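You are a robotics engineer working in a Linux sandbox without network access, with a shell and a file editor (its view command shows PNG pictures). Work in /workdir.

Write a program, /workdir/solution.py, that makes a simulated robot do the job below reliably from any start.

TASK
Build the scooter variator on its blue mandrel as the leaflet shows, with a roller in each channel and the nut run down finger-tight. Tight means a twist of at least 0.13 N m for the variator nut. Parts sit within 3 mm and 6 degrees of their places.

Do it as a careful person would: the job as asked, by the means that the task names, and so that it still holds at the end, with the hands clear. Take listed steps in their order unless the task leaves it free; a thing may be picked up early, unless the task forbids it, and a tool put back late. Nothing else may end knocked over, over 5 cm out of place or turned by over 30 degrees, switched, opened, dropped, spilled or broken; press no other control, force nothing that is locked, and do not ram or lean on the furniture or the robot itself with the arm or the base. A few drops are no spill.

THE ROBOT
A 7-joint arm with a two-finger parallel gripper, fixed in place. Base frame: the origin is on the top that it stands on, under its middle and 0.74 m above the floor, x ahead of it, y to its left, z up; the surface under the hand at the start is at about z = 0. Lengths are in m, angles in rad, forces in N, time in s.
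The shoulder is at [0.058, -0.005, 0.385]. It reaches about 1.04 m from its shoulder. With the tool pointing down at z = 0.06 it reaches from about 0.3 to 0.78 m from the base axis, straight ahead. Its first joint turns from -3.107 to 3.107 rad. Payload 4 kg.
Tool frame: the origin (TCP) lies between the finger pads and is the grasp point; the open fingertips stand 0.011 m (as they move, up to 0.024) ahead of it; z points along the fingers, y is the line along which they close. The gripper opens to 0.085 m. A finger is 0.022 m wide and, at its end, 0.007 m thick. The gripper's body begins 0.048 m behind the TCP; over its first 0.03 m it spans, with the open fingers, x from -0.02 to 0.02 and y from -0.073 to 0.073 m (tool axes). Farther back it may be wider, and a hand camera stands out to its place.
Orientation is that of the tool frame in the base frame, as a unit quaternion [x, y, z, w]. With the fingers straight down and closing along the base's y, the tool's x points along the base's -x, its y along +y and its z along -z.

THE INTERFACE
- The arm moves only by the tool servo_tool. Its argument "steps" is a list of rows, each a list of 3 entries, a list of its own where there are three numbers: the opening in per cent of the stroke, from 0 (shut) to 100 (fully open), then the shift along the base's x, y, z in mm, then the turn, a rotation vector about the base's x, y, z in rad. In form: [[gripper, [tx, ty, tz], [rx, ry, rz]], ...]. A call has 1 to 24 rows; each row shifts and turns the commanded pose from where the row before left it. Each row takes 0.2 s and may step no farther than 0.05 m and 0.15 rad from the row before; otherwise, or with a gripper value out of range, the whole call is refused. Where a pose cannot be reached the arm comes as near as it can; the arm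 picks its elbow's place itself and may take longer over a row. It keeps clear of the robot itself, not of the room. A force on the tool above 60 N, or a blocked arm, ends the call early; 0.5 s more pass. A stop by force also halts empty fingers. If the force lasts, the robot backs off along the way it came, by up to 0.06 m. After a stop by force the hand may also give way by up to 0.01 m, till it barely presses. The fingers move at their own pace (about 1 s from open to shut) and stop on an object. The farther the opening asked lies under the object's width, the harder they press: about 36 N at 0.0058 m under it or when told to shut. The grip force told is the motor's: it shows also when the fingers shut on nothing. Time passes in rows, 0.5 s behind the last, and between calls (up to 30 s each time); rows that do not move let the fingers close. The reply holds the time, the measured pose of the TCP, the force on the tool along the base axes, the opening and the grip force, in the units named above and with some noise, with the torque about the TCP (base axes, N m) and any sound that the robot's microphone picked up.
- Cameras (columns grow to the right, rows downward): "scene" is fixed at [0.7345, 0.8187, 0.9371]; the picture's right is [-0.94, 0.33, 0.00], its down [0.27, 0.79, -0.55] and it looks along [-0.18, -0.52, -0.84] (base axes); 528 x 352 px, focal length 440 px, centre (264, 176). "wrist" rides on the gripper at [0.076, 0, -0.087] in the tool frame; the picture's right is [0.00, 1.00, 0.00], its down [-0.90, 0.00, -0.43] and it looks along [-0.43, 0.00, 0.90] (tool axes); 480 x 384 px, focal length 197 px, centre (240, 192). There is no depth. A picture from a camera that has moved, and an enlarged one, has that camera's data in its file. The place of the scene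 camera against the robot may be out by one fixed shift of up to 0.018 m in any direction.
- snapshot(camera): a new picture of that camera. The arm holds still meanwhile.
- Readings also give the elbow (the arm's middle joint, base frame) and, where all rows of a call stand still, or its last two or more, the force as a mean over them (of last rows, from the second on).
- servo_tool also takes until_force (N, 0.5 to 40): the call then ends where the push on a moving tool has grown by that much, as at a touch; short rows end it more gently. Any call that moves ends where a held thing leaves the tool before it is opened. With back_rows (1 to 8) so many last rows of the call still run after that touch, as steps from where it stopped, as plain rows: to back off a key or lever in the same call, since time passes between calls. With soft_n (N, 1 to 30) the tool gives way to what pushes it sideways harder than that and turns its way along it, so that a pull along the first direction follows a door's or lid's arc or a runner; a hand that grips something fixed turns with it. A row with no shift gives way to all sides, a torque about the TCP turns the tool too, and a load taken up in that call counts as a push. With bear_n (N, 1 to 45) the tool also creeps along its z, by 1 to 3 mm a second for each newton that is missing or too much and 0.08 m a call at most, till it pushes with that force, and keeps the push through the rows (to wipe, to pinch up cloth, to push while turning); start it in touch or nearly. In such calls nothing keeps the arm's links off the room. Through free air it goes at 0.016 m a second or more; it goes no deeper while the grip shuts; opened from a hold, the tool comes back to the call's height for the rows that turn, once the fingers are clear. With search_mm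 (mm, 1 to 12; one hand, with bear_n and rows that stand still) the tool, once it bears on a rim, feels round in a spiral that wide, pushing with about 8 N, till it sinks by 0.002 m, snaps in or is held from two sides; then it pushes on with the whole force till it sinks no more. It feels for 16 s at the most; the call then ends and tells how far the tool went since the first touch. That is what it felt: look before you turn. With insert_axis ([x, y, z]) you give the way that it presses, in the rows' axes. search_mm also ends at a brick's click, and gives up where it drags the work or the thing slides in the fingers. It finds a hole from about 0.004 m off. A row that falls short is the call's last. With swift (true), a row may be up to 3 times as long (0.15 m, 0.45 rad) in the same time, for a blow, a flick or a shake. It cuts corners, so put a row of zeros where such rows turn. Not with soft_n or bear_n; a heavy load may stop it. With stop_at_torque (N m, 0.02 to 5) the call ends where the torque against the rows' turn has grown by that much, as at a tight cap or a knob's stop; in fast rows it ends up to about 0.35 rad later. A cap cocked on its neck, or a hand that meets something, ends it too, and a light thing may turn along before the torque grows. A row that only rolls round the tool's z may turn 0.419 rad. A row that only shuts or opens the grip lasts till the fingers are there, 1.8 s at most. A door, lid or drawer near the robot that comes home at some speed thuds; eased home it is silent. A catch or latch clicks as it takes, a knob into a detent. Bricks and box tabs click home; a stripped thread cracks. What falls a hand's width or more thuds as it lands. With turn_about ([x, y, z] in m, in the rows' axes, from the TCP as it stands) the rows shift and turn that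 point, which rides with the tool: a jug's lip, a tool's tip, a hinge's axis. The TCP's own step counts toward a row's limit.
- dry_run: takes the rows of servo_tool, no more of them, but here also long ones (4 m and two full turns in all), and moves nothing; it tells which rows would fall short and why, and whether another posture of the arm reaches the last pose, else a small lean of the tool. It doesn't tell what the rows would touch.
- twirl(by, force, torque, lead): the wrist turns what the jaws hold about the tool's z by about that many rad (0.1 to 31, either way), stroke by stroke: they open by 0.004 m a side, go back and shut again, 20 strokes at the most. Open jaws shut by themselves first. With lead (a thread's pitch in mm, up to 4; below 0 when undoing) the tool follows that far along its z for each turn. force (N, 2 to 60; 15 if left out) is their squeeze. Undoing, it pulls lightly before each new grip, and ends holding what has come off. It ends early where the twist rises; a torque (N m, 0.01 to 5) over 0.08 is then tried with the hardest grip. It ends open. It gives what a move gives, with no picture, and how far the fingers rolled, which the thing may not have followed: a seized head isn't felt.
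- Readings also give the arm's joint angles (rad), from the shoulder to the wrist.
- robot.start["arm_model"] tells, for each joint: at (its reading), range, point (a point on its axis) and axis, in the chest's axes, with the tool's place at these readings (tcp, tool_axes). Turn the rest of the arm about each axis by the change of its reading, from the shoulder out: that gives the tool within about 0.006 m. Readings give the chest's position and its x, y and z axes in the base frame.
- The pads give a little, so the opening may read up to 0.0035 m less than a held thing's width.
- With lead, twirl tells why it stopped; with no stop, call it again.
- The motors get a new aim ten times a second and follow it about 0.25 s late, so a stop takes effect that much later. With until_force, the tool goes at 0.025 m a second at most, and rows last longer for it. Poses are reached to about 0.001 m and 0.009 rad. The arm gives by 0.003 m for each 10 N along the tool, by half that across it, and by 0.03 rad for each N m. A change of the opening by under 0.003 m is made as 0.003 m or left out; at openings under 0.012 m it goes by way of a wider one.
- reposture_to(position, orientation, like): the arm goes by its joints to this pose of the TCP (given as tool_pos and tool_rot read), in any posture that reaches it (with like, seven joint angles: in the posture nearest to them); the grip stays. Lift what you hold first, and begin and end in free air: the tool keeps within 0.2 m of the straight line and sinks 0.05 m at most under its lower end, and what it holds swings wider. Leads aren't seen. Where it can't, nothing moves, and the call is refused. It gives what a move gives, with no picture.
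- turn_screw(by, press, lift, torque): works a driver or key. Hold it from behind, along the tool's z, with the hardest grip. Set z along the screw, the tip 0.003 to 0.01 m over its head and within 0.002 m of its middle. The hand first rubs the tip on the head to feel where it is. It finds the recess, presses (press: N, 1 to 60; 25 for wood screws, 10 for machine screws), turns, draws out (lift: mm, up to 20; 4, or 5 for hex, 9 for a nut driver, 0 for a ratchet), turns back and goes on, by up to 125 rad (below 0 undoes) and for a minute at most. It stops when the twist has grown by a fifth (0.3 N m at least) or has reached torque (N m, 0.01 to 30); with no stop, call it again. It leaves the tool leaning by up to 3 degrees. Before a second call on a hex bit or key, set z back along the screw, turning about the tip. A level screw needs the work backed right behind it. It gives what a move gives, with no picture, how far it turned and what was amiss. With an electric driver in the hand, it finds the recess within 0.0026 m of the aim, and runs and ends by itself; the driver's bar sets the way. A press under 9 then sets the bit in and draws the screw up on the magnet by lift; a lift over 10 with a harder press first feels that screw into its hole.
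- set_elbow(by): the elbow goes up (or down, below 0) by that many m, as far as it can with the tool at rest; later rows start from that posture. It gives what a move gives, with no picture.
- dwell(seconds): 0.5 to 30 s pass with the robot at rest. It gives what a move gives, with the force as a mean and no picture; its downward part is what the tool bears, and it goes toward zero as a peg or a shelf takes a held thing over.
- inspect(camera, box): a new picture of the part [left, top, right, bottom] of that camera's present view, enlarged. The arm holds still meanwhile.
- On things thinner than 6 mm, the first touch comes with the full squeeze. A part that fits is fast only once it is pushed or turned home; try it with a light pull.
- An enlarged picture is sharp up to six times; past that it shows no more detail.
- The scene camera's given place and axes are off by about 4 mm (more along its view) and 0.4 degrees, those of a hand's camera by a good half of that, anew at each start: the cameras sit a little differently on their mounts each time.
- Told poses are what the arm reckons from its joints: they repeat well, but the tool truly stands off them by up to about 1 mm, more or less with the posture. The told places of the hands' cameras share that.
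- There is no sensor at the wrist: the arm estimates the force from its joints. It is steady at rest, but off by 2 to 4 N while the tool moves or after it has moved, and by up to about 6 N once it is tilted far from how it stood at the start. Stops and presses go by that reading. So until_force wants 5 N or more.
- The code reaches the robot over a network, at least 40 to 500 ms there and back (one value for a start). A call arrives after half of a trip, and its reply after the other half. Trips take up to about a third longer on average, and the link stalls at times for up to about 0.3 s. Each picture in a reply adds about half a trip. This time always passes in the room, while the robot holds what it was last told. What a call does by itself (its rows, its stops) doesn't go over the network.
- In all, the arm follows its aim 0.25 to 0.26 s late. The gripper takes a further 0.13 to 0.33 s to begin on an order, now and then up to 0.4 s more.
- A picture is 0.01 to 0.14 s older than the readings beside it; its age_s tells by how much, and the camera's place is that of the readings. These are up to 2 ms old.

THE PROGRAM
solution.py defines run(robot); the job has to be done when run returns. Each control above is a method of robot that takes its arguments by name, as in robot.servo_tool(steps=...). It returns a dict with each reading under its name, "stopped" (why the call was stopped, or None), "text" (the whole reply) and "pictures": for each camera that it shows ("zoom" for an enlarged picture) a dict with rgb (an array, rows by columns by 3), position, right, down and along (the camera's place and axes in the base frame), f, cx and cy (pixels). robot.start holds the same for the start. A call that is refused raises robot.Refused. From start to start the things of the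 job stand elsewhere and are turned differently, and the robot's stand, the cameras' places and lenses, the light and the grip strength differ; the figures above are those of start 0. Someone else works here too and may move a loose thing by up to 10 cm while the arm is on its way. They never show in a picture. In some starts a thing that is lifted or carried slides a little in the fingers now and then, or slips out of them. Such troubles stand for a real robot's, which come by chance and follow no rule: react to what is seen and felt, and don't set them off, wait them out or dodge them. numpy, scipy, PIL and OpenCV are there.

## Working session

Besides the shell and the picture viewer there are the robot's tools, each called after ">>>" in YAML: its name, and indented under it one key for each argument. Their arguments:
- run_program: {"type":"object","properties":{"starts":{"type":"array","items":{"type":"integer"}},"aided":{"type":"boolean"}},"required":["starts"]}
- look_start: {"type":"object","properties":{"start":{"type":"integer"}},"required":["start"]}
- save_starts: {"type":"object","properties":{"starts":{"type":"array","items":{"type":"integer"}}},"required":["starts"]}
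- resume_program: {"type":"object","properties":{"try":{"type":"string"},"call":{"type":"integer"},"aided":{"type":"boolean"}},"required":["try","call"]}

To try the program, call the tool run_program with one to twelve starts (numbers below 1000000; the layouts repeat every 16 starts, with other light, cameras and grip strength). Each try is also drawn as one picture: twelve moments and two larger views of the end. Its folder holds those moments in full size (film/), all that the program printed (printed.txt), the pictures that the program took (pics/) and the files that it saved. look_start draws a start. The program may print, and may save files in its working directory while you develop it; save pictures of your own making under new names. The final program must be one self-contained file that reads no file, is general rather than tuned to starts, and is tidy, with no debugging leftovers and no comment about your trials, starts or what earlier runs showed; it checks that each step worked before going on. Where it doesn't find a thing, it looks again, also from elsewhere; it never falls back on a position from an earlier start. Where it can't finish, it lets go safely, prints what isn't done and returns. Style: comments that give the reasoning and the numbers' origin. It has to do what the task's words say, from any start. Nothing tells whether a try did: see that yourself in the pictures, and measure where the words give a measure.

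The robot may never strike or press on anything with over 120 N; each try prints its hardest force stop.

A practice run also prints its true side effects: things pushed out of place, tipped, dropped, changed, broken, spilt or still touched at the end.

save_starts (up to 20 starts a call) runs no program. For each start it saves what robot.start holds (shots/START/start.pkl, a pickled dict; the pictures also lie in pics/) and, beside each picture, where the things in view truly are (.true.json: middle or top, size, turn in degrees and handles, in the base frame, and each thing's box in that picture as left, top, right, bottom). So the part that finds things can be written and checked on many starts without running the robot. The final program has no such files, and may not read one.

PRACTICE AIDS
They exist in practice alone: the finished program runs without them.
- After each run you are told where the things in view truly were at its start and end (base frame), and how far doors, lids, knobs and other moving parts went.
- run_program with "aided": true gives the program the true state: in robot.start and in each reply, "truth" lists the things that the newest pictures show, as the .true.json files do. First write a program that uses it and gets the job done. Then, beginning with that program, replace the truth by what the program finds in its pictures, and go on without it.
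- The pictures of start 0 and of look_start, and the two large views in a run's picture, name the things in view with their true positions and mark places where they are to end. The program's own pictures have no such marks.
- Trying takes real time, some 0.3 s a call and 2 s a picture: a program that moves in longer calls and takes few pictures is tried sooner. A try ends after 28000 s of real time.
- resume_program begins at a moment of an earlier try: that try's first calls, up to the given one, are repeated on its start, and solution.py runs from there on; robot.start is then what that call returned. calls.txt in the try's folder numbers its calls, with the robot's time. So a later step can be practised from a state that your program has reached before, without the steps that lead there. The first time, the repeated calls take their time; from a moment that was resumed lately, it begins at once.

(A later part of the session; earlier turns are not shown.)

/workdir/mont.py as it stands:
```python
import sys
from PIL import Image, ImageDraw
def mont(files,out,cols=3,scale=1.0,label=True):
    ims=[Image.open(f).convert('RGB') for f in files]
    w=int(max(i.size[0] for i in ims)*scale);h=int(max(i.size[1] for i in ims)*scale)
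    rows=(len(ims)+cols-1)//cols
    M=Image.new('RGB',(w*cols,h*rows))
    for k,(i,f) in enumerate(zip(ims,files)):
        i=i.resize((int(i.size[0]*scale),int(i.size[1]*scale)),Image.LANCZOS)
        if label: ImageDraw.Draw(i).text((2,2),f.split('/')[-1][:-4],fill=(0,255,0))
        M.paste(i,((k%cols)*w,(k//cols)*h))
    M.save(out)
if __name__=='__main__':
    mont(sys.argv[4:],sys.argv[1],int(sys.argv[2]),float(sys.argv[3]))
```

>>> run_program:
  starts: [96,97,98,99,100,101,102,103,104,106,108,111]

```text
start 96: the program ran to its end; ended at 1075 s after 676 calls; force stops 0; side effects: none; picture: runs/021_start96/film.png
truly, at the start (base frame, m): starter dog middle [0.549, 0.43, 0.005], turned 6.0 degrees; finned drive face middle [0.691, 0.47, 0.016], turned -67.0 degrees; copper shim middle [0.485, 0.352, 0.015], turned -113.0 degrees; long drive boss middle [0.618, 0.337, 0.018], turned -94.0 degrees; sliding face middle [0.899, 0.315, 0.021], turned 23.0 degrees; roller weight middle [0.617, 0.098, 0.01], turned -27.0 degrees; roller weight middle [0.719, 0.305, 0.01], turned 83.0 degrees; roller weight middle [0.764, 0.339, 0.01], turned 96.0 degrees; roller weight middle [0.624, 0.019, 0.01], turned -147.0 degrees; roller weight middle [0.745, 0.23, 0.01], turned -134.0 degrees; roller weight middle [0.513, -0.122, 0.01], turned 90.0 degrees; ramp plate middle [0.511, 0.063, 0.009], turned 105.0 degrees; slide guide middle [0.381, 0.269, 0.008], turned 77.0 degrees; slide guide middle [0.682, 0.138, 0.008], turned -115.0 degrees; slide guide middle [0.421, 0.365, 0.008], turned -161.0 degrees; spacer collar middle [0.482, -0.086, 0.006], turned -89.0 degrees
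truly, at the end (base frame, m): finned drive face middle [0.633, 0.215, 0.05], turned -73.0 degrees; long drive boss middle [0.632, 0.215, 0.085], turned -136.0 degrees; sliding face middle [0.632, 0.215, 0.088], turned 95.0 degrees; roller weight middle [0.617, 0.098, 0.01], turned -27.0 degrees; roller weight middle [0.655, 0.23, 0.088], turned 35.0 degrees; roller weight middle [0.459, 0.178, 0.01], turned 24.0 degrees; roller weight middle [0.624, 0.019, 0.01], turned -147.0 degrees; roller weight middle [0.745, 0.23, 0.01], turned -134.0 degrees; roller weight middle [0.513, -0.122, 0.01], turned 90.0 degrees; ramp plate middle [0.511, 0.063, 0.009], turned 105.0 degrees; slide guide middle [0.381, 0.269, 0.008], turned 77.0 degrees; slide guide middle [0.682, 0.138, 0.008], turned -115.0 degrees; slide guide middle [0.421, 0.365, 0.008], turned -161.0 degrees; spacer collar middle [0.482, -0.086, 0.006], turned -89.0 degrees; steel washer middle [0.462, 0.297, 0.015], turned -113.0 degrees; variator nut middle [0.679, -0.09, 0.007], turned -127.0 degrees
sliding face: the arm fell short of its aim
roller: it slipped out
roller: it won't go into its place
roller: it won't go into its place
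roller: it won't go into its place
roller: it won't go into its place
roller: it won't go into its place
roller: it won't go into its place
Not finished, as the roller couldn't be built in. Still to do: fit the roller, fit the roller, fit the roller, fit the roller, fit the roller, fit the roller, fit the ramp plate, fit the slide guide, fit the slide guide, fit the slide guide, fit the spacer collar, fit the washer, fit the nut, run the nut down.

start 97: the program ran to its end; ended at 1853 s after 755 calls; force stops 0; side effects: none; picture: runs/021_start97/film.png
truly, at the start (base frame, m): starter dog middle [0.52, 0.28, 0.005], turned -23.0 degrees; finned drive face middle [0.619, 0.505, 0.016], turned -105.0 degrees; copper shim middle [0.456, 0.199, 0.015], turned -154.0 degrees; long drive boss middle [0.689, 0.303, 0.018], turned 172.0 degrees; sliding face middle [0.808, 0.336, 0.021], turned -133.0 degrees; roller weight middle [0.635, -0.004, 0.01], turned 52.0 degrees; roller weight middle [0.553, -0.144, 0.01], turned -134.0 degrees; roller weight middle [0.607, 0.328, 0.01], turned -145.0 degrees; roller weight middle [0.446, 0.061, 0.01], turned -168.0 degrees; roller weight middle [0.686, 0.155, 0.01], turned 18.0 degrees; roller weight middle [0.72, 0.027, 0.01], turned 61.0 degrees; ramp plate middle [0.554, 0.08, 0.009], turned 142.0 degrees; slide guide middle [0.458, 0.319, 0.008], turned -92.0 degrees; slide guide middle [0.349, 0.133, 0.008], turned -169.0 degrees; slide guide middle [0.544, -0.052, 0.008], turned -152.0 degrees; spacer collar middle [0.333, 0.069, 0.006], turned 176.0 degrees
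truly, at the end (base frame, m): finned drive face middle [0.633, 0.216, 0.05], turned -140.0 degrees; sliding face middle [0.633, 0.215, 0.088], turned -135.0 degrees; ramp plate middle [0.633, 0.216, 0.106], turned 105.0 degrees; slide guide middle [0.645, 0.261, 0.102], turned 75.0 degrees; slide guide middle [0.588, 0.203, 0.102], turned -165.0 degrees; slide guide middle [0.667, 0.182, 0.102], turned -45.0 degrees; spacer collar middle [0.633, 0.216, 0.121], turned -166.0 degrees; steel washer middle [0.633, 0.216, 0.128], turned -158.0 degrees; variator nut middle [0.633, 0.216, 0.136], turned -166.0 degrees; shim rest middle [0.429, 0.186, 0.007], turned -154.0 degrees; roller holder middle [0.735, 0.12, 0.004], turned -135.0 degrees
The variator is built and its nut is tight.

start 98: the program ran to its end; ended at 385 s after 267 calls; force stops 0; side effects: none; picture: runs/021_start98/film.png
truly, at the start (base frame, m): starter dog middle [0.115, 0.531, 0.005], turned -157.0 degrees; finned drive face middle [0.09, 0.732, 0.016], turned -105.0 degrees; copper shim middle [0.205, 0.445, 0.015], turned -90.0 degrees; long drive boss middle [0.28, 0.66, 0.018], turned -4.0 degrees; sliding face middle [0.425, 0.771, 0.021], turned 13.0 degrees; roller weight middle [0.314, 0.276, 0.01], turned 125.0 degrees; roller weight middle [0.204, 0.624, 0.01], turned -10.0 degrees; roller weight middle [0.211, 0.72, 0.01], turned 56.0 degrees; roller weight middle [0.37, 0.623, 0.01], turned -128.0 degrees; roller weight middle [0.169, 0.254, 0.01], turned -112.0 degrees; roller weight middle [0.374, 0.494, 0.01], turned 117.0 degrees; ramp plate middle [0.299, 0.411, 0.009], turned 90.0 degrees; slide guide middle [0.216, 0.499, 0.008], turned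 -179.0 degrees; slide guide middle [0.417, 0.283, 0.008], turned 103.0 degrees; slide guide middle [0.376, 0.297, 0.008], turned 153.0 degrees; spacer collar middle [0.091, 0.426, 0.006], turned -58.0 degrees
truly, at the end (base frame, m): finned drive face middle [0.295, 0.55, 0.05], turned -106.0 degrees; copper shim middle [0.236, 0.48, 0.001], turned -98.0 degrees; long drive boss middle [0.287, 0.664, 0.018], turned -10.0 degrees; sliding face middle [0.425, 0.771, 0.021], turned 13.0 degrees; roller weight middle [0.314, 0.276, 0.01], turned 125.0 degrees; roller weight middle [0.194, 0.624, 0.01], turned -12.0 degrees; roller weight middle [0.236, 0.763, 0.01], turned -126.0 degrees; roller weight middle [0.37, 0.623, 0.01], turned -128.0 degrees; roller weight middle [0.169, 0.254, 0.01], turned -112.0 degrees; roller weight middle [0.374, 0.494, 0.01], turned 117.0 degrees; ramp plate middle [0.299, 0.411, 0.009], turned 90.0 degrees; slide guide middle [0.216, 0.499, 0.008], turned -179.0 degrees; slide guide middle [0.417, 0.283, 0.008], turned 103.0 degrees; slide guide middle [0.376, 0.297, 0.008], turned 153.0 degrees; spacer collar middle [0.091, 0.426, 0.006], turned -58.0 degrees; steel washer middle [0.205, 0.385, 0.015], turned -90.0 degrees
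finned drive face: it slipped out
copper shim: it slipped out
copper shim: there is no room for the fingers
copper shim: there is no room for the fingers
copper shim: there is no room for the fingers
copper shim: there is no room for the fingers
copper shim: there is no room for the fingers
copper shim: there is no room for the fingers
Not finished, as the copper shim couldn't be built in. Still to do: fit the copper shim, fit the drive boss, fit the sliding face, fit the roller, fit the roller, fit the roller, fit the roller, fit the roller, fit the roller, fit the ramp plate, fit the slide guide, fit the slide guide, fit the slide guide, fit the spacer collar, fit the washer, fit the nut, run the nut down.

start 99: the program ran to its end; ended at 756 s after 431 calls; force stops 0; side effects: none; picture: runs/021_start99/film.png
truly, at the start (base frame, m): starter dog middle [0.382, 0.25, 0.005], turned -105.0 degrees; finned drive face middle [0.655, 0.483, 0.016], turned -158.0 degrees; copper shim middle [0.499, 0.18, 0.015], turned -133.0 degrees; long drive boss middle [0.69, 0.314, 0.018], turned 119.0 degrees; sliding face middle [0.862, 0.309, 0.021], turned -124.0 degrees; roller weight middle [0.55, 0.246, 0.01], turned -59.0 degrees; roller weight middle [0.618, 0.364, 0.01], turned 110.0 degrees; roller weight middle [0.729, 0.207, 0.01], turned 56.0 degrees; roller weight middle [0.445, -0.075, 0.01], turned -4.0 degrees; roller weight middle [0.55, -0.11, 0.01], turned 43.0 degrees; roller weight middle [0.665, 0.147, 0.01], turned 140.0 degrees; ramp plate middle [0.532, 0.035, 0.009], turned -70.0 degrees; slide guide middle [0.599, 0.261, 0.008], turned -32.0 degrees; slide guide middle [0.54, -0.159, 0.008], turned 150.0 degrees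; slide guide middle [0.36, 0.111, 0.008], turned -46.0 degrees; spacer collar middle [0.506, 0.398, 0.006], turned 154.0 degrees
truly, at the end (base frame, m): 
finned drive face: it slipped out
finned drive face: it isn't where it was
finned drive face: it isn't where it was
finned drive face: it isn't where it was
finned drive face: it isn't where it was
finned drive face: it isn't where it was
finned drive face: it isn't where it was
Not finished, as the finned drive face couldn't be built in. Still to do: fit the finned drive face, fit the copper shim, fit the drive boss, fit the sliding face, fit the roller, fit the roller, fit the roller, fit the roller, fit the roller, fit the roller, fit the ramp plate, fit the slide guide, fit the slide guide, fit the slide guide, fit the spacer collar, fit the washer, fit the nut, run the nut down.

start 100: the program ran to its end; ended at 1767 s after 884 calls; force stops 0; side effects: none; picture: runs/021_start100/film.png
truly, at the start (base frame, m): starter dog middle [0.195, 0.645, 0.005], turned 29.0 degrees; finned drive face middle [0.161, 0.768, 0.016], turned 5.0 degrees; copper shim middle [0.203, 0.468, 0.015], turned -103.0 degrees; long drive boss middle [0.339, 0.706, 0.018], turned 136.0 degrees; sliding face middle [0.402, 0.81, 0.021], turned -75.0 degrees; roller weight middle [0.351, 0.647, 0.01], turned -90.0 degrees; roller weight middle [0.477, 0.533, 0.01], turned -38.0 degrees; roller weight middle [0.382, 0.581, 0.01], turned 33.0 degrees; roller weight middle [0.205, 0.586, 0.01], turned -120.0 degrees; roller weight middle [0.472, 0.588, 0.008], turned -98.0 degrees; roller weight middle [0.282, 0.288, 0.01], turned 153.0 degrees; ramp plate middle [0.325, 0.445, 0.009], turned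 -125.0 degrees; slide guide middle [0.428, 0.292, 0.008], turned 103.0 degrees; slide guide middle [0.364, 0.311, 0.008], turned -65.0 degrees; slide guide middle [0.233, 0.291, 0.008], turned 31.0 degrees; spacer collar middle [0.131, 0.431, 0.006], turned -179.0 degrees
truly, at the end (base frame, m): finned drive face middle [0.295, 0.6, 0.05], turned -15.0 degrees; sliding face middle [0.295, 0.599, 0.088], turned -91.0 degrees; ramp plate middle [0.295, 0.6, 0.107], turned -90.0 degrees; slide guide middle [0.271, 0.559, 0.102], turned -121.0 degrees; slide guide middle [0.272, 0.641, 0.102], turned 120.0 degrees; slide guide middle [0.342, 0.599, 0.102], turned -1.0 degrees; spacer collar middle [0.295, 0.6, 0.121], turned 179.0 degrees; steel washer middle [0.248, 0.474, 0.001], turned -129.0 degrees; variator nut middle [0.188, 0.312, 0.007], turned 60.0 degrees; shim rest middle [0.191, 0.439, 0.007], turned -98.0 degrees; roller holder middle [0.435, 0.605, 0.004], turned -90.0 degrees; variator leaflet middle [0.614, 0.535, 0.133], turned -90.0 degrees
roller: it isn't where it was
washer: it slipped out
washer: the fingers didn't close on it
washer: the fingers didn't close on it
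washer: the fingers didn't close on it
washer: the fingers didn't close on it
washer: the fingers didn't close on it
washer: the fingers didn't close on it
Not finished, as the washer couldn't be built in. Still to do: fit the washer, fit the nut, run the nut down.

start 101: the program ran to its end; ended at 686 s after 390 calls; force stops 0; side effects: none; picture: runs/021_start101/film.png
truly, at the start (base frame, m): starter dog middle [0.717, 0.278, 0.005], turned 146.0 degrees; finned drive face middle [0.647, 0.521, 0.016], turned 29.0 degrees; copper shim middle [0.456, 0.205, 0.015], turned -132.0 degrees; long drive boss middle [0.53, 0.367, 0.018], turned -154.0 degrees; sliding face middle [0.878, 0.291, 0.021], turned 161.0 degrees; roller weight middle [0.67, 0.141, 0.01], turned 136.0 degrees; roller weight middle [0.852, 0.169, 0.01], turned 163.0 degrees; roller weight middle [0.716, 0.18, 0.01], turned 46.0 degrees; roller weight middle [0.738, 0.041, 0.01], turned 142.0 degrees; roller weight middle [0.528, 0.246, 0.01], turned -178.0 degrees; roller weight middle [0.665, 0.317, 0.01], turned -80.0 degrees; ramp plate middle [0.536, 0.086, 0.009], turned -162.0 degrees; slide guide middle [0.466, 0.284, 0.008], turned 117.0 degrees; slide guide middle [0.349, 0.1, 0.008], turned -43.0 degrees; slide guide middle [0.486, -0.063, 0.008], turned -160.0 degrees; spacer collar middle [0.364, 0.216, 0.006], turned -16.0 degrees
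truly, at the end (base frame, m): finned drive face middle [0.633, 0.216, 0.05], turned 55.0 degrees; copper shim middle [0.48, 0.215, 0.01], turned 177.0 degrees; long drive boss middle [0.53, 0.367, 0.018], turned -154.0 degrees; sliding face middle [0.878, 0.291, 0.021], turned 161.0 degrees; roller weight middle [0.67, 0.141, 0.01], turned 136.0 degrees; roller weight middle [0.852, 0.169, 0.01], turned 163.0 degrees; roller weight middle [0.436, 0.373, 0.01], turned 45.0 degrees; roller weight middle [0.738, 0.041, 0.01], turned 142.0 degrees; roller weight middle [0.528, 0.246, 0.01], turned -178.0 degrees; roller weight middle [0.665, 0.317, 0.01], turned -80.0 degrees; ramp plate middle [0.536, 0.086, 0.009], turned -162.0 degrees; slide guide middle [0.466, 0.284, 0.008], turned 117.0 degrees; slide guide middle [0.349, 0.1, 0.008], turned -43.0 degrees; slide guide middle [0.486, -0.063, 0.008], turned -160.0 degrees; spacer collar middle [0.364, 0.216, 0.006], turned -16.0 degrees; steel washer middle [0.416, 0.161, 0.015], turned -132.0 degrees
finned drive face: the fingers didn't close on it
copper shim: it slipped out
copper shim: it isn't where it was
copper shim: it isn't where it was
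copper shim: it isn't where it was
copper shim: it isn't where it was
copper shim: it isn't where it was
copper shim: it isn't where it was
Not finished, as the copper shim couldn't be built in. Still to do: fit the copper shim, fit the drive boss, fit the sliding face, fit the roller, fit the roller, fit the roller, fit the roller, fit the roller, fit the roller, fit the ramp plate, fit the slide guide, fit the slide guide, fit the slide guide, fit the spacer collar, fit the washer, fit the nut, run the nut down.

start 102: the program ran to its end; ended at 564 s after 328 calls; force stops 0; side effects: none; picture: runs/021_start102/film.png
truly, at the start (base frame, m): starter dog middle [0.44, 0.304, 0.005], turned 135.0 degrees; finned drive face middle [0.571, 0.369, 0.016], turned -43.0 degrees; copper shim middle [0.329, 0.124, 0.015], turned -139.0 degrees; long drive boss middle [0.326, 0.222, 0.018], turned 108.0 degrees; sliding face middle [0.722, 0.215, 0.021], turned 50.0 degrees; roller weight middle [0.456, -0.113, 0.01], turned 68.0 degrees; roller weight middle [0.438, 0.209, 0.01], turned -145.0 degrees; roller weight middle [0.406, 0.177, 0.01], turned -149.0 degrees; roller weight middle [0.518, 0.254, 0.01], turned 86.0 degrees; roller weight middle [0.405, 0.255, 0.01], turned -69.0 degrees; roller weight middle [0.603, 0.19, 0.01], turned 154.0 degrees; ramp plate middle [0.392, 0.013, 0.009], turned -116.0 degrees; slide guide middle [0.25, 0.272, 0.008], turned 8.0 degrees; slide guide middle [0.26, -0.018, 0.008], turned 17.0 degrees; slide guide middle [0.49, -0.076, 0.008], turned -43.0 degrees; spacer collar middle [0.176, 0.051, 0.006], turned 88.0 degrees
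truly, at the end (base frame, m): 
copper shim: it slipped out
copper shim: the fingers didn't close on it
copper shim: the fingers didn't close on it
copper shim: the fingers didn't close on it
copper shim: the fingers didn't close on it
copper shim: it slipped out
copper shim: the fingers didn't close on it
Not finished, as the copper shim couldn't be built in. Still to do: fit the copper shim, fit the drive boss, fit the sliding face, fit the roller, fit the roller, fit the roller, fit the roller, fit the roller, fit the roller, fit the ramp plate, fit the slide guide, fit the slide guide, fit the slide guide, fit the spacer collar, fit the washer, fit the nut, run the nut down.

start 103: the program ran to its end; ended at 2644 s after 1386 calls; force stops 0; side effects: vr guide1 on the floor; picture: runs/021_start103/film.png
truly, at the start (base frame, m): starter dog middle [0.323, 0.614, 0.005], turned 94.0 degrees; finned drive face middle [0.064, 0.722, 0.016], turned 31.0 degrees; copper shim middle [0.105, 0.419, 0.015], turned -67.0 degrees; long drive boss middle [0.223, 0.358, 0.018], turned 47.0 degrees; sliding face middle [0.286, 0.736, 0.021], turned 155.0 degrees; roller weight middle [0.406, 0.709, 0.01], turned -92.0 degrees; roller weight middle [0.316, 0.547, 0.01], turned 17.0 degrees; roller weight middle [0.381, 0.411, 0.017], turned 120.0 degrees; roller weight middle [0.372, 0.22, 0.01], turned 161.0 degrees; roller weight middle [0.285, 0.389, 0.01], turned 66.0 degrees; roller weight middle [0.431, 0.483, 0.01], turned 32.0 degrees; ramp plate middle [0.09, 0.541, 0.009], turned -35.0 degrees; slide guide middle [0.302, 0.473, 0.008], turned -134.0 degrees; slide guide middle [0.364, 0.329, 0.008], turned -140.0 degrees; slide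 guide middle [0.435, 0.443, 0.008], turned -7.0 degrees; spacer collar middle [0.289, 0.264, 0.006], turned 14.0 degrees
truly, at the end (base frame, m): finned drive face middle [0.245, 0.5, 0.05], turned -1.0 degrees; sliding face middle [0.244, 0.5, 0.088], turned 150.0 degrees; ramp plate middle [0.245, 0.5, 0.107], turned -90.0 degrees; slide guide middle [0.221, 0.46, 0.102], turned -120.0 degrees; slide guide middle [0.221, 0.541, 0.102], turned 120.0 degrees; spacer collar middle [0.289, 0.264, 0.006], turned 14.0 degrees; steel washer middle [0.128, 0.363, 0.015], turned -67.0 degrees; variator nut middle [0.492, 0.271, 0.007], turned -23.0 degrees
starter dog: it slipped out
finned drive face: it slipped out
copper shim: it slipped out
ramp plate: it slipped out
slide guide: it slipped out
slide guide: the arm was blocked (arm near the robot's body); the commanded pose is now the measured one
slide guide: it isn't where it was
slide guide: it isn't where it was
slide guide: it isn't where it was
slide guide: the fingers didn't close on it
Not finished, as no slide guide was found. Still to do: fit the slide guide, fit the spacer collar, fit the washer, fit the nut, run the nut down.

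start 104: the program ran to its end; ended at 725 s after 633 calls; force stops 0; side effects: vr roller0 on the floor; picture: runs/021_start104/film.png
truly, at the start (base frame, m): starter dog middle [0.32, 0.549, 0.005], turned -54.0 degrees; finned drive face middle [0.002, 0.67, 0.016], turned 77.0 degrees; copper shim middle [0.136, 0.378, 0.015], turned -116.0 degrees; long drive boss middle [0.045, 0.532, 0.018], turned 50.0 degrees; sliding face middle [0.33, 0.714, 0.021], turned -75.0 degrees; roller weight middle [0.1, 0.579, 0.01], turned -140.0 degrees; roller weight middle [0.205, 0.687, 0.01], turned 138.0 degrees; roller weight middle [0.18, 0.64, 0.01], turned 1.0 degrees; roller weight middle [0.164, 0.592, 0.01], turned 54.0 degrees; roller weight middle [0.428, 0.567, 0.01], turned 42.0 degrees; roller weight middle [0.382, 0.245, 0.01], turned -148.0 degrees; ramp plate middle [0.282, 0.367, 0.009], turned 86.0 degrees; slide guide middle [0.377, 0.305, 0.008], turned 139.0 degrees; slide guide middle [0.184, 0.445, 0.008], turned 58.0 degrees; slide guide middle [0.296, 0.255, 0.008], turned 169.0 degrees; spacer collar middle [0.214, 0.267, 0.006], turned 98.0 degrees
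truly, at the end (base frame, m): finned drive face middle [0.245, 0.5, 0.05], turned 41.0 degrees; copper shim middle [0.316, 0.331, 0.004], turned -46.0 degrees; long drive boss middle [0.045, 0.532, 0.018], turned 50.0 degrees; sliding face middle [0.33, 0.714, 0.021], turned -75.0 degrees; roller weight middle [-0.693, 1.095, -0.732], turned 78.0 degrees; roller weight middle [0.205, 0.687, 0.01], turned 138.0 degrees; roller weight middle [0.18, 0.64, 0.01], turned 1.0 degrees; roller weight middle [0.078, 0.65, 0.01], turned -15.0 degrees; roller weight middle [0.428, 0.567, 0.01], turned 42.0 degrees; roller weight middle [0.382, 0.245, 0.01], turned -148.0 degrees; ramp plate middle [0.282, 0.367, 0.009], turned 86.0 degrees; slide guide middle [0.377, 0.305, 0.008], turned 139.0 degrees; slide guide middle [0.183, 0.445, 0.008], turned 58.0 degrees; slide guide middle [0.296, 0.255, 0.008], turned 169.0 degrees; spacer collar middle [0.214, 0.267, 0.006], turned 98.0 degrees; steel washer middle [0.11, 0.325, 0.015], turned -116.0 degrees
finned drive face: it slipped out
copper shim: it slipped out
Not finished, as no copper shim was found. Still to do: fit the copper shim, fit the drive boss, fit the sliding face, fit the roller, fit the roller, fit the roller, fit the roller, fit the roller, fit the roller, fit the ramp plate, fit the slide guide, fit the slide guide, fit the slide guide, fit the spacer collar, fit the washer, fit the nut, run the nut down.

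start 106: the program ran to its end; ended at 1520 s after 1070 calls; force stops 0; side effects: vr roller1 on the floor; picture: runs/021_start106/film.png
truly, at the start (base frame, m): starter dog middle [0.527, 0.372, 0.005], turned 33.0 degrees; finned drive face middle [0.657, 0.319, 0.016], turned -139.0 degrees; copper shim middle [0.376, 0.179, 0.015], turned -144.0 degrees; long drive boss middle [0.711, 0.417, 0.018], turned 135.0 degrees; sliding face middle [0.785, 0.247, 0.021], turned -130.0 degrees; roller weight middle [0.601, 0.118, 0.01], turned -88.0 degrees; roller weight middle [0.513, 0.304, 0.01], turned -137.0 degrees; roller weight middle [0.432, 0.236, 0.01], turned 50.0 degrees; roller weight middle [0.412, 0.286, 0.01], turned -76.0 degrees; roller weight middle [0.649, 0.188, 0.01], turned -152.0 degrees; roller weight middle [0.328, -0.098, 0.01], turned -113.0 degrees; ramp plate middle [0.46, 0.08, 0.009], turned -162.0 degrees; slide guide middle [0.329, 0.024, 0.008], turned 74.0 degrees; slide guide middle [0.289, -0.062, 0.008], turned -88.0 degrees; slide guide middle [0.428, -0.092, 0.008], turned 71.0 degrees; spacer collar middle [0.564, 0.27, 0.006], turned 12.0 degrees
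truly, at the end (base frame, m): finned drive face middle [0.527, 0.18, 0.05], turned -138.0 degrees; long drive boss middle [0.527, 0.18, 0.085], turned 125.0 degrees; sliding face middle [0.527, 0.18, 0.088], turned -135.0 degrees; roller weight middle [0.508, 0.161, 0.088], turned -135.0 degrees; roller weight middle [0.501, 0.187, 0.088], turned -15.0 degrees; roller weight middle [0.554, 0.173, 0.088], turned 165.0 degrees; roller weight middle [0.547, 0.2, 0.088], turned -135.0 degrees; roller weight middle [0.52, 0.207, 0.088], turned -75.0 degrees; ramp plate middle [0.46, 0.08, 0.009], turned -162.0 degrees; slide guide middle [0.329, 0.024, 0.008], turned 74.0 degrees; slide guide middle [0.289, -0.062, 0.008], turned -88.0 degrees; slide guide middle [0.428, -0.092, 0.008], turned 71.0 degrees; spacer collar middle [0.564, 0.27, 0.006], turned 12.0 degrees; steel washer middle [0.327, 0.144, 0.015], turned -144.0 degrees; variator nut middle [0.345, -0.045, 0.007], turned -122.0 degrees
starter dog: it slipped out
sliding face: it slipped out
roller: there is no room for the fingers
roller: there is no room for the fingers
roller: there is no room for the fingers
Not finished, as no roller was found. Still to do: fit the roller, fit the ramp plate, fit the slide guide, fit the slide guide, fit the slide guide, fit the spacer collar, fit the washer, fit the nut, run the nut down.

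start 108: the program ran to its end; ended at 1830 s after 793 calls; force stops 0; side effects: none; picture: runs/021_start108/film.png
truly, at the start (base frame, m): starter dog middle [0.095, 0.624, 0.005], turned 75.0 degrees; finned drive face middle [0.233, 0.798, 0.016], turned -92.0 degrees; copper shim middle [0.198, 0.409, 0.015], turned -84.0 degrees; long drive boss middle [0.116, 0.707, 0.018], turned 158.0 degrees; sliding face middle [0.408, 0.774, 0.021], turned -112.0 degrees; roller weight middle [0.457, 0.402, 0.01], turned 52.0 degrees; roller weight middle [0.177, 0.601, 0.01], turned -18.0 degrees; roller weight middle [0.445, 0.479, 0.015], turned -2.0 degrees; roller weight middle [0.359, 0.599, 0.01], turned -142.0 degrees; roller weight middle [0.247, 0.222, 0.01], turned -138.0 degrees; roller weight middle [0.198, 0.558, 0.01], turned 24.0 degrees; ramp plate middle [0.325, 0.395, 0.009], turned -125.0 degrees; slide guide middle [0.117, 0.346, 0.008], turned 145.0 degrees; slide guide middle [0.107, 0.409, 0.008], turned -146.0 degrees; slide guide middle [0.378, 0.247, 0.008], turned -54.0 degrees; spacer collar middle [0.308, 0.277, 0.006], turned -163.0 degrees
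truly, at the end (base frame, m): finned drive face middle [0.295, 0.55, 0.05], turned -110.0 degrees; sliding face middle [0.296, 0.551, 0.088], turned -89.0 degrees; ramp plate middle [0.295, 0.55, 0.106], turned -89.0 degrees; slide guide middle [0.343, 0.551, 0.102], turned 1.0 degrees; slide guide middle [0.271, 0.591, 0.102], turned 121.0 degrees; slide guide middle [0.272, 0.509, 0.102], turned -119.0 degrees; spacer collar middle [0.295, 0.55, 0.121], turned -140.0 degrees; steel washer middle [0.295, 0.55, 0.128], turned -102.0 degrees; variator nut middle [0.295, 0.55, 0.136], turned 123.0 degrees; shim rest middle [0.201, 0.38, 0.007], turned -84.0 degrees; roller holder middle [0.435, 0.555, 0.004], turned -90.0 degrees
drive boss: it isn't where it was
drive boss: it slipped out
sliding face: it slipped out
spacer collar: it slipped out
The variator is built and its nut is tight.

start 111: the program ran to its end; ended at 1594 s after 1009 calls; force stops 0; side effects: vr roller0 on the floor; picture: runs/021_start111/film.png
truly, at the start (base frame, m): starter dog middle [0.554, 0.242, 0.005], turned -36.0 degrees; finned drive face middle [0.548, 0.404, 0.016], turned 152.0 degrees; copper shim middle [0.336, 0.225, 0.015], turned -120.0 degrees; long drive boss middle [0.455, -0.025, 0.018], turned 134.0 degrees; sliding face middle [0.729, 0.269, 0.021], turned -128.0 degrees; roller weight middle [0.393, 0.106, 0.01], turned -49.0 degrees; roller weight middle [0.403, 0.04, 0.01], turned -6.0 degrees; roller weight middle [0.622, 0.0, 0.01], turned -142.0 degrees; roller weight middle [0.522, -0.025, 0.008], turned -20.0 degrees; roller weight middle [0.302, 0.05, 0.01], turned 130.0 degrees; roller weight middle [0.403, 0.187,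 0.01], turned 36.0 degrees; ramp plate middle [0.428, 0.284, 0.009], turned 47.0 degrees; slide guide middle [0.285, 0.098, 0.008], turned -37.0 degrees; slide guide middle [0.282, -0.015, 0.008], turned 18.0 degrees; slide guide middle [0.406, -0.045, 0.008], turned -37.0 degrees; spacer collar middle [0.246, -0.075, 0.006], turned -20.0 degrees
truly, at the end (base frame, m): finned drive face middle [0.491, 0.145, 0.05], turned 175.0 degrees; long drive boss middle [0.492, 0.145, 0.085], turned 164.0 degrees; sliding face middle [0.492, 0.145, 0.088], turned -15.0 degrees; roller weight middle [0.519, 0.138, 0.088], turned -15.0 degrees; roller weight middle [0.485, 0.171, 0.088], turned -75.0 degrees; roller weight middle [0.466, 0.152, 0.088], turned 165.0 degrees; roller weight middle [0.511, 0.164, 0.088], turned 45.0 degrees; roller weight middle [0.473, 0.125, 0.088], turned 45.0 degrees; ramp plate middle [0.428, 0.284, 0.009], turned 47.0 degrees; slide guide middle [0.285, 0.098, 0.008], turned -37.0 degrees; slide guide middle [0.282, -0.015, 0.008], turned 18.0 degrees; slide guide middle [0.406, -0.045, 0.008], turned -37.0 degrees; spacer collar middle [0.246, -0.075, 0.006], turned -20.0 degrees; steel washer middle [0.306, 0.172, 0.015], turned -120.0 degrees; variator nut middle [0.192, 0.123, 0.007], turned 51.0 degrees
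starter dog: it slipped out
finned drive face: it slipped out
copper shim: it slipped out
copper shim: the fingers didn't close on it
roller: it slipped out
roller: the fingers didn't close on it
Not finished, as no roller was found. Still to do: fit the roller, fit the ramp plate, fit the slide guide, fit the slide guide, fit the slide guide, fit the spacer collar, fit the washer, fit the nut, run the nut down.
```

```bash
cd /workdir
f(){ grep -v "  go t\|  hue" runs/021_start$1/log.txt | awk -v pat="$2" '$0~pat{n++} n>=1' | head -$3 | cut -c1-150; echo; }
f 100 "INJECT" 22; f 102 INJECT 34; f 111 "== copper shim 1" 18
```

```text
INJECT drop at [228.6 478.8 164.0]
SETBACK it slipped out at [228.9 478.5 230.8]
== washer 1 t 1558
  d118_find_washer 0.956 at [259.4 471.9 1.3] 0.643 [('drive boss', 0.24)]
  grip cost 0.0193 yaw/tilt -43.9 0 open 0.0402 turn None r 0.512
  d119_hover_washer 0.946 at [259.5 472.0 1.4] [0.07 0.08 0.15]
  lower  miss [-0.11 0.32 0.35] [0.0, 0.6, 1.2]
  closed 0 for 28.2 19.9
SETBACK the fingers didn't close on it at [260.0 472.4 26.1]
== washer 2 t 1595
  d120_find_washer 0.949 at [259.7 472.8 1.2] 0.633 [('drive boss', 0.28)]
  grip cost 0.0491 yaw/tilt 60.3 0 open 0.0402 turn None r 0.513
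  d121_hover_washer 0.91 at [259.6 473.3 1.8] [-0.13 0.51 0.56]
  lower  miss [0.13 0.19 0.63] [-0.3, 0.1, 1.3]
  closed 0 for 28.2 20.2
SETBACK the fingers didn't close on it at [259.5 474.0 26.2]
== washer 3 t 1631
  d122_find_washer 0.961 at [257.3 470.6 1.3] 0.648 [('drive boss', 0.26)]
  grip cost 0.111 yaw/tilt -0.522 10 open 0.0402 turn None r 0.51
  d123_hover_washer 0.863 at [257.2 471.1 1.5] [-0.09 0.53 0.23]
  lower  miss [0.14 -0.17 0.52] [-0.4, -0.1, 0.4]
  closed 0 for 28.2 19.5

INJECT drop at [446.2 140.7 230.0]
SETBACK it slipped out at [492.0 144.5 230.0]
  d026_check_copper 0.805 at [491.8 144.7 63.5] [0.0 0.0 0.0]
  d027_check_copper 0.709 at [491.7 144.7 63.7] [0.0 0.0 0.0]
  d028_check_copper 0.749 at [491.7 144.4 63.5] [0.0 0.0 0.0]
== copper shim 1 t 336
  d029_find_copper 0.524 at [348.3 -108.6 5.4] 0.157 [('roller', 0.6), ('nut', 0.97)]
  d030_find_copper 0.994 at [392.4 113.1 0.89] 0.718 [('nut', 0.47)]
  grip cost 0.164 yaw/tilt 28.9 0 open 0.0422 turn None r 0.351
  d031_hover_copper 0.939 at [392.1 112.8 0.92] [-0.34 -0.30 0.03]
  lower  miss [0.43 0.32 0.05] [-0.8, 0.4, 0.0]
  closed 0 for 30.2 31.9
SETBACK the fingers didn't close on it at [392.5 113.6 25.8]
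== copper shim 2 t 380
  d032_find_copper 0.995 at [391.3 114.6 0.91] 0.722 [('nut', 0.47)]
  grip cost 0.267 yaw/tilt -17.9 10 open 0.0422 turn None r 0.35
  d033_hover_copper 0.944 at [390.3 114.4 0.92] [-1.0 -0.22 0.01]
  lower  miss [0.20 -0.37 0.43] [-1.4, 0.3, 0.6]
  closed 0 for 30.2 25.3
SETBACK the fingers didn't close on it at [390.0 114.6 27.5]
== copper shim 3 t 410
  d034_find_copper 0.989 at [393.1 97.0 0.77] 0.701 [('nut', 0.49)]
  grip cost 0.334 yaw/tilt 47 0 open 0.0422 turn None r 0.347
  d035_hover_copper 0.941 at [391.7 96.6 0.74] [-1.3 -0.40 -0.03]
  lower  miss [-0.04 0.01 0.21] [-1.3, 0.9, 2.7]
  closed 0 for 30.2 31.9
SETBACK the fingers didn't close on it at [392.8 96.5 25.7]
== copper shim 4 t 441
  d036_find_copper 0.987 at [395.2 95.9 0.81] 0.699 [('nut', 0.51)]
  grip cost 0.554 yaw/tilt 61 20 open 0.0422 turn None r 0.348
  d037_hover_copper 0.931 at [393.9 95.3 0.48] [-1.3 -0.56 -0.33]
  lower  miss [0.22 0.42 -0.21] [-1.1, -0.1, -0.2]
  closed 0 for 30.2 33.5
SETBACK the fingers didn't close on it at [392.3 94.8 27.3]

== copper shim 1 t 517
  d035_find_copper 0.411 at [525.4 -22.7 2.4] 0.0406 [('roller', 0.79), ('nut', 0.47)]
  d036_find_copper 0.516 at [191.0 123.0 1.9] 0.152 [('roller', 0.69), ('nut', 0.92)]
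  d037_find_copper 0.374 at [407.0 37.4 0.99] -0.00145 [('roller', 0.78), ('nut', 0.42)]
  d038_find_copper 0.984 at [404.7 212.2 1.1] 0.704 [('nut', 0.51)]
  grip cost 1.02 yaw/tilt 58.5 -10 open 0.0422 turn None r 0.405
  d039_hover_copper 0.966 at [404.6 212.2 1.5] [-0.12 -0.01 0.38]
  lower  miss [0.29 0.04 0.05] [-0.4, -0.7, 0.5]
  closed 0 for 30.2 22.5
SETBACK the fingers didn't close on it at [404.5 213.5 27.0]
== copper shim 2 t 584
  d040_find_copper 0.978 at [409.6 212.0 1.0] 0.692 [('nut', 0.49)]
  grip cost 1.32 yaw/tilt 49.1 -25 open 0.0422 turn None r 0.411
  d041_hover_copper 0.982 at [409.4 211.7 1.6] [-0.20 -0.29 0.54]
  lower  miss [0.12 0.05 -0.47] [-0.9, -2.6, 0.5]
  closed 28.8 for 30.2 31.8
  d042_hand_copper 0.934 at [492.0 144.3 160.3] [0.13 0.17 -0.37] [-0.04 0.09 0.03] 
  lower  miss [-0.27 0.08 -0.43] [-0.9, -1.1, 1.1]
```

```bash
cd /workdir && f(){ echo "--- $1"; grep -v "  go t\|  hue" runs/021_start$1/log.txt | awk -v pat="$2" '$0~pat{n++} n>=1' | head -$3 | cut -c1-150; }
f 96 "INJECT" 42; f 99 INJECT 10; f 101 INJECT 10; f 98 "== copper shim 1" 4;  f 104 "== copper shim 1" 8
```

```text
--- 96
INJECT drop at [659.7 243.1 230.5]
SETBACK it slipped out at [654.4 235.6 229.9]
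  d037_turn_sliding 0.928 at [632.6 214.3 89.0] 0.0526 [0.04 -0.74 66.7]
  d038_check_roller 0.541 at [607.0 223.4 88.4] [0.0 0.0 0.0]
  d039_turn_sliding 0.884 at [632.7 214.5 89.2] -0.025 [0.02 -0.54 66.9]
  d040_check_roller 0.524 at [626.7 242.9 92.7] [0.0 0.0 0.0]
  d041_turn_sliding 0.946 at [632.4 214.5 89.2] 0.00408 [-0.23 -0.52 66.9]
  d042_check_roller 0.587 at [660.8 208.4 93.6] [0.0 0.0 0.0]
== roller 1 t 557
  d043_find_roller 0.803 at [763.5 338.0 10.4] 0.451 []
  grip cost 4.35 yaw/tilt -20.2 15 open 0.032 turn 0 r 0.775
  d044_hover_roller 0.904 at [763.1 338.1 11.7] [-0.44 0.07 1.4]
  lower  miss [0.33 0.22 0.29] [1.8, 1.4, -0.2]
  closed 19.9 for 20 23.3
  aside [0.57 0.39 0.03] 15
  lower  miss [0.77 0.37 3.5] [0.5, -0.7, 4.4]
  d045_find_roller 0.821 at [575.0 398.4 10.4] 0.476 []
  grip cost 0.0796 yaw/tilt 89.8 0 open 0.027 turn None r 0.651
  d046_hover_roller 0.97 at [574.9 399.0 12.4] [-0.11 0.63 1.9]
  lower  miss [-0.25 -0.40 0.14] [1.7, 1.0, 1.9]
  closed 14.9 for 15 24.2
  d047_hand_roller 0.961 at [653.1 235.1 114.5] [-0.01 -0.33 -0.49] [0.62 11.7 0.40] 
  d048_turn_sliding 0.922 at [632.6 214.5 89.5] 0.025 [-0.00 -0.54 67.2]
  lower stopped in row 3: the force on the tool changed by as much a miss [1.3 0.74 13.1] [1.0, 0.7, 3.3]
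  reached 20.4 over seat; left 13.1
  d049_hand_roller 0.985 at [653.8 235.4 114.6] [0.34 0.24 -0.22] [-0.25 0.09 -0.36] 
  d050_turn_sliding 0.644 at [632.1 214.1 88.7] -0.103 [-0.53 -0.91 66.3]
  lower stopped in row 3: the force on the tool changed by as much a miss [1.7 1.8 14.3] [1.6, -0.2, 1.9]
  reached 21.8 over seat; left 14.3
  d051_hand_roller 0.995 at [654.9 236.4 114.1] [0.19 0.00 -0.25] [-0.05 -0.01 0.09] 
  d052_turn_sliding 0.898 at [632.0 214.2 89.5] -1.4 [-0.55 -0.77 67.2]
  lower  miss [3.5 3.1 12.1] [-0.3, 2.4, 15.0]
  reached 19.8 over seat; left 12.1
  d053_hand_roller 0.987 at [654.3 233.6 114.0] [0.06 0.04 -0.21] [0.08 -13.4 -0.48] 
  d054_turn_sliding 0.901 at [631.8 214.4 89.4] -1.53 [-0.83 -0.58 67.1]
  lower  miss [3.9 2.8 12.3] [0.9, 0.6, 16.4]
  reached 20.2 over seat; left 12.3
  d055_hand_roller 0.981 at [654.3 235.2 114.5] [0.20 -0.08 -0.27] [0.26 -18.6 0.13] 
  d056_turn_sliding 0.909 at [631.8 214.3 89.5] 0.517 [-0.81 -0.65 67.1]
  lower  miss [3.8 2.7 12.6] [1.3, 2.2, 15.7]
  reached 20.9 over seat; left 12.6
SETBACK it won't go into its place at [653.3 233.6 133.9]
--- 99
INJECT drop at [455.6 306.0 95.0]
  d013_find_roller 0.822 at [549.2 244.5 10.2] 0.476 [('nut', 0.42)]
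  grip cost 0.777 yaw/tilt -86.2 20 open 0.027 turn None r 0.546
ROOM roller 88.9 None
  d014_find_roller 0.834 at [665.1 145.3 10.2] 0.462 []
  grip cost 4.19 yaw/tilt 127 20 open 0.027 turn None r 0.626
ROOM roller 76.3 None
  d015_find_roller 0.769 at [728.8 204.7 10.1] 0.386 []
  grip cost 5.23 yaw/tilt -35.4 -5 open 0.0348 turn 0 r 0.701
ROOM roller 96.5 0
--- 101
INJECT drop at [613.9 216.6 230.3]
SETBACK it slipped out at [635.1 215.8 229.4]
  d027_check_copper 0.717 at [632.7 216.4 65.1] [0.0 0.0 0.0]
  d028_check_copper 0.761 at [633.2 215.9 63.5] [0.0 0.0 0.0]
  d029_check_copper 0.748 at [633.4 215.8 64.5] [0.0 0.0 0.0]
== copper shim 1 t 418
  d030_find_copper 0.458 at [373.9 313.2 0.94] 0.0953 [('roller', 0.48), ('nut', 0.92)]
  d031_find_copper 0.434 at [479.1 216.8 6.1] 0.0619 [('nut', 0.39)]
  d032_find_copper 0.349 at [672.8 142.6 5.7] -0.0364 [('roller', 0.74), ('nut', 0.36)]
  d033_find_copper 0.854 at [480.3 214.8 5.7] 0.509 [('nut', 0.56)]
--- 98
== copper shim 1 t 315
  d028_find_copper 0.935 at [236.6 481.2 0.64] 0.632 [('nut', 0.5)]
SETBACK there is no room for the fingers at [197.4 376.8 209.7]
== copper shim 2 t 324
--- 104
== copper shim 1 t 310
  d029_find_copper 0.459 at [80.4 480.4 2.8] 0.0898 [('roller', 0.51), ('nut', 0.9)]
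  d030_find_copper 0.268 at [412.1 -122.8 15.1] -0.133 [('roller', 0.45), ('nut', 0.27)]
  REFUSED [1.2 -0.10 -0.04 1.9 -0.01 1.4 0.65] [2.0 0.16 0.0 1.7 -0.13 1.2 0.69]
  REFUSED [1.1 0.36 -1.2 1.6 0.29 1.2 0.29] [1.6 0.16 0.0 1.7 -0.13 1.2 0.69]
  REFUSED [1.5 0.42 -0.05 1.4 -0.27 1.0 0.76] [1.8 0.42 0.0 1.4 -0.30 1.0 0.78]
  d031_find_copper 0.433 at [83.4 478.2 0.95] 0.0653 [('roller', 0.59), ('nut', 0.9)]
  d032_find_copper 0.279 at [413.4 -124.8 4.2] -0.137 [('roller', 0.57), ('nut', 0.29)]
```

```bash
cd /workdir && grep -v "  go t\|  hue" runs/021_start99/log.txt | awk '/== finned drive face 1/{n++} n>=1' | head -6 | cut -c1-150; grep -v "  go t\|  hue" runs/021_start101/log.txt | awk '/d033/{n++} n>=1' | head -9 | cut -c1-150; R=runs/021_start; python mont.py pics/a.png 4 0.8 ${R}96/d038*.jpg ${R}96/d047*.jpg ${R}98/d028*.jpg $(ls ${R}99/d*find_finned*.jpg | sed -n 2p) $(ls ${R}99/d*hover_finned*.jpg | sed -n 2p) ${R}101/d033*.jpg ${R}101/d034*.jpg ${R}101/d031*.jpg
```

```text
== finned drive face 1 t 358
  d026_find_finned 0.799 at [866.2 308.2 13.3] 0.623 [('sliding face', 0.97)]
  d027_find_finned 0.614 at [654.5 462.4 25.9] 0.296 [('sliding face', 0.3)]
  grip cost 0.254 yaw/tilt -11.7 6.85 open 0.0422 turn None r 0.754
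  d028_hover_finned 0.56 at [653.9 462.4 28.6] [-0.63 0.04 2.7]
SETBACK it isn't where it was at [656.0 461.4 102.4]
  d033_find_copper 0.854 at [480.3 214.8 5.7] 0.509 [('nut', 0.56)]
  grip cost 0.0365 yaw/tilt -22.7 -2.72 open 0.0422 turn None r 0.467
  d034_hover_copper 0.305 at [483.1 217.0 10.7] [2.9 2.2 5.0]
SETBACK it isn't where it was at [475.5 215.8 70.4]
== copper shim 2 t 550
  d035_find_copper 0.862 at [480.1 216.1 7.0] 0.518 [('nut', 0.51)]
  grip cost 0.0341 yaw/tilt 33.3 0.444 open 0.0422 turn None r 0.468
  d036_hover_copper 0.286 at [479.8 218.5 7.1] [-0.35 2.4 0.09]
SETBACK it isn't where it was at [476.7 211.2 70.8]
```

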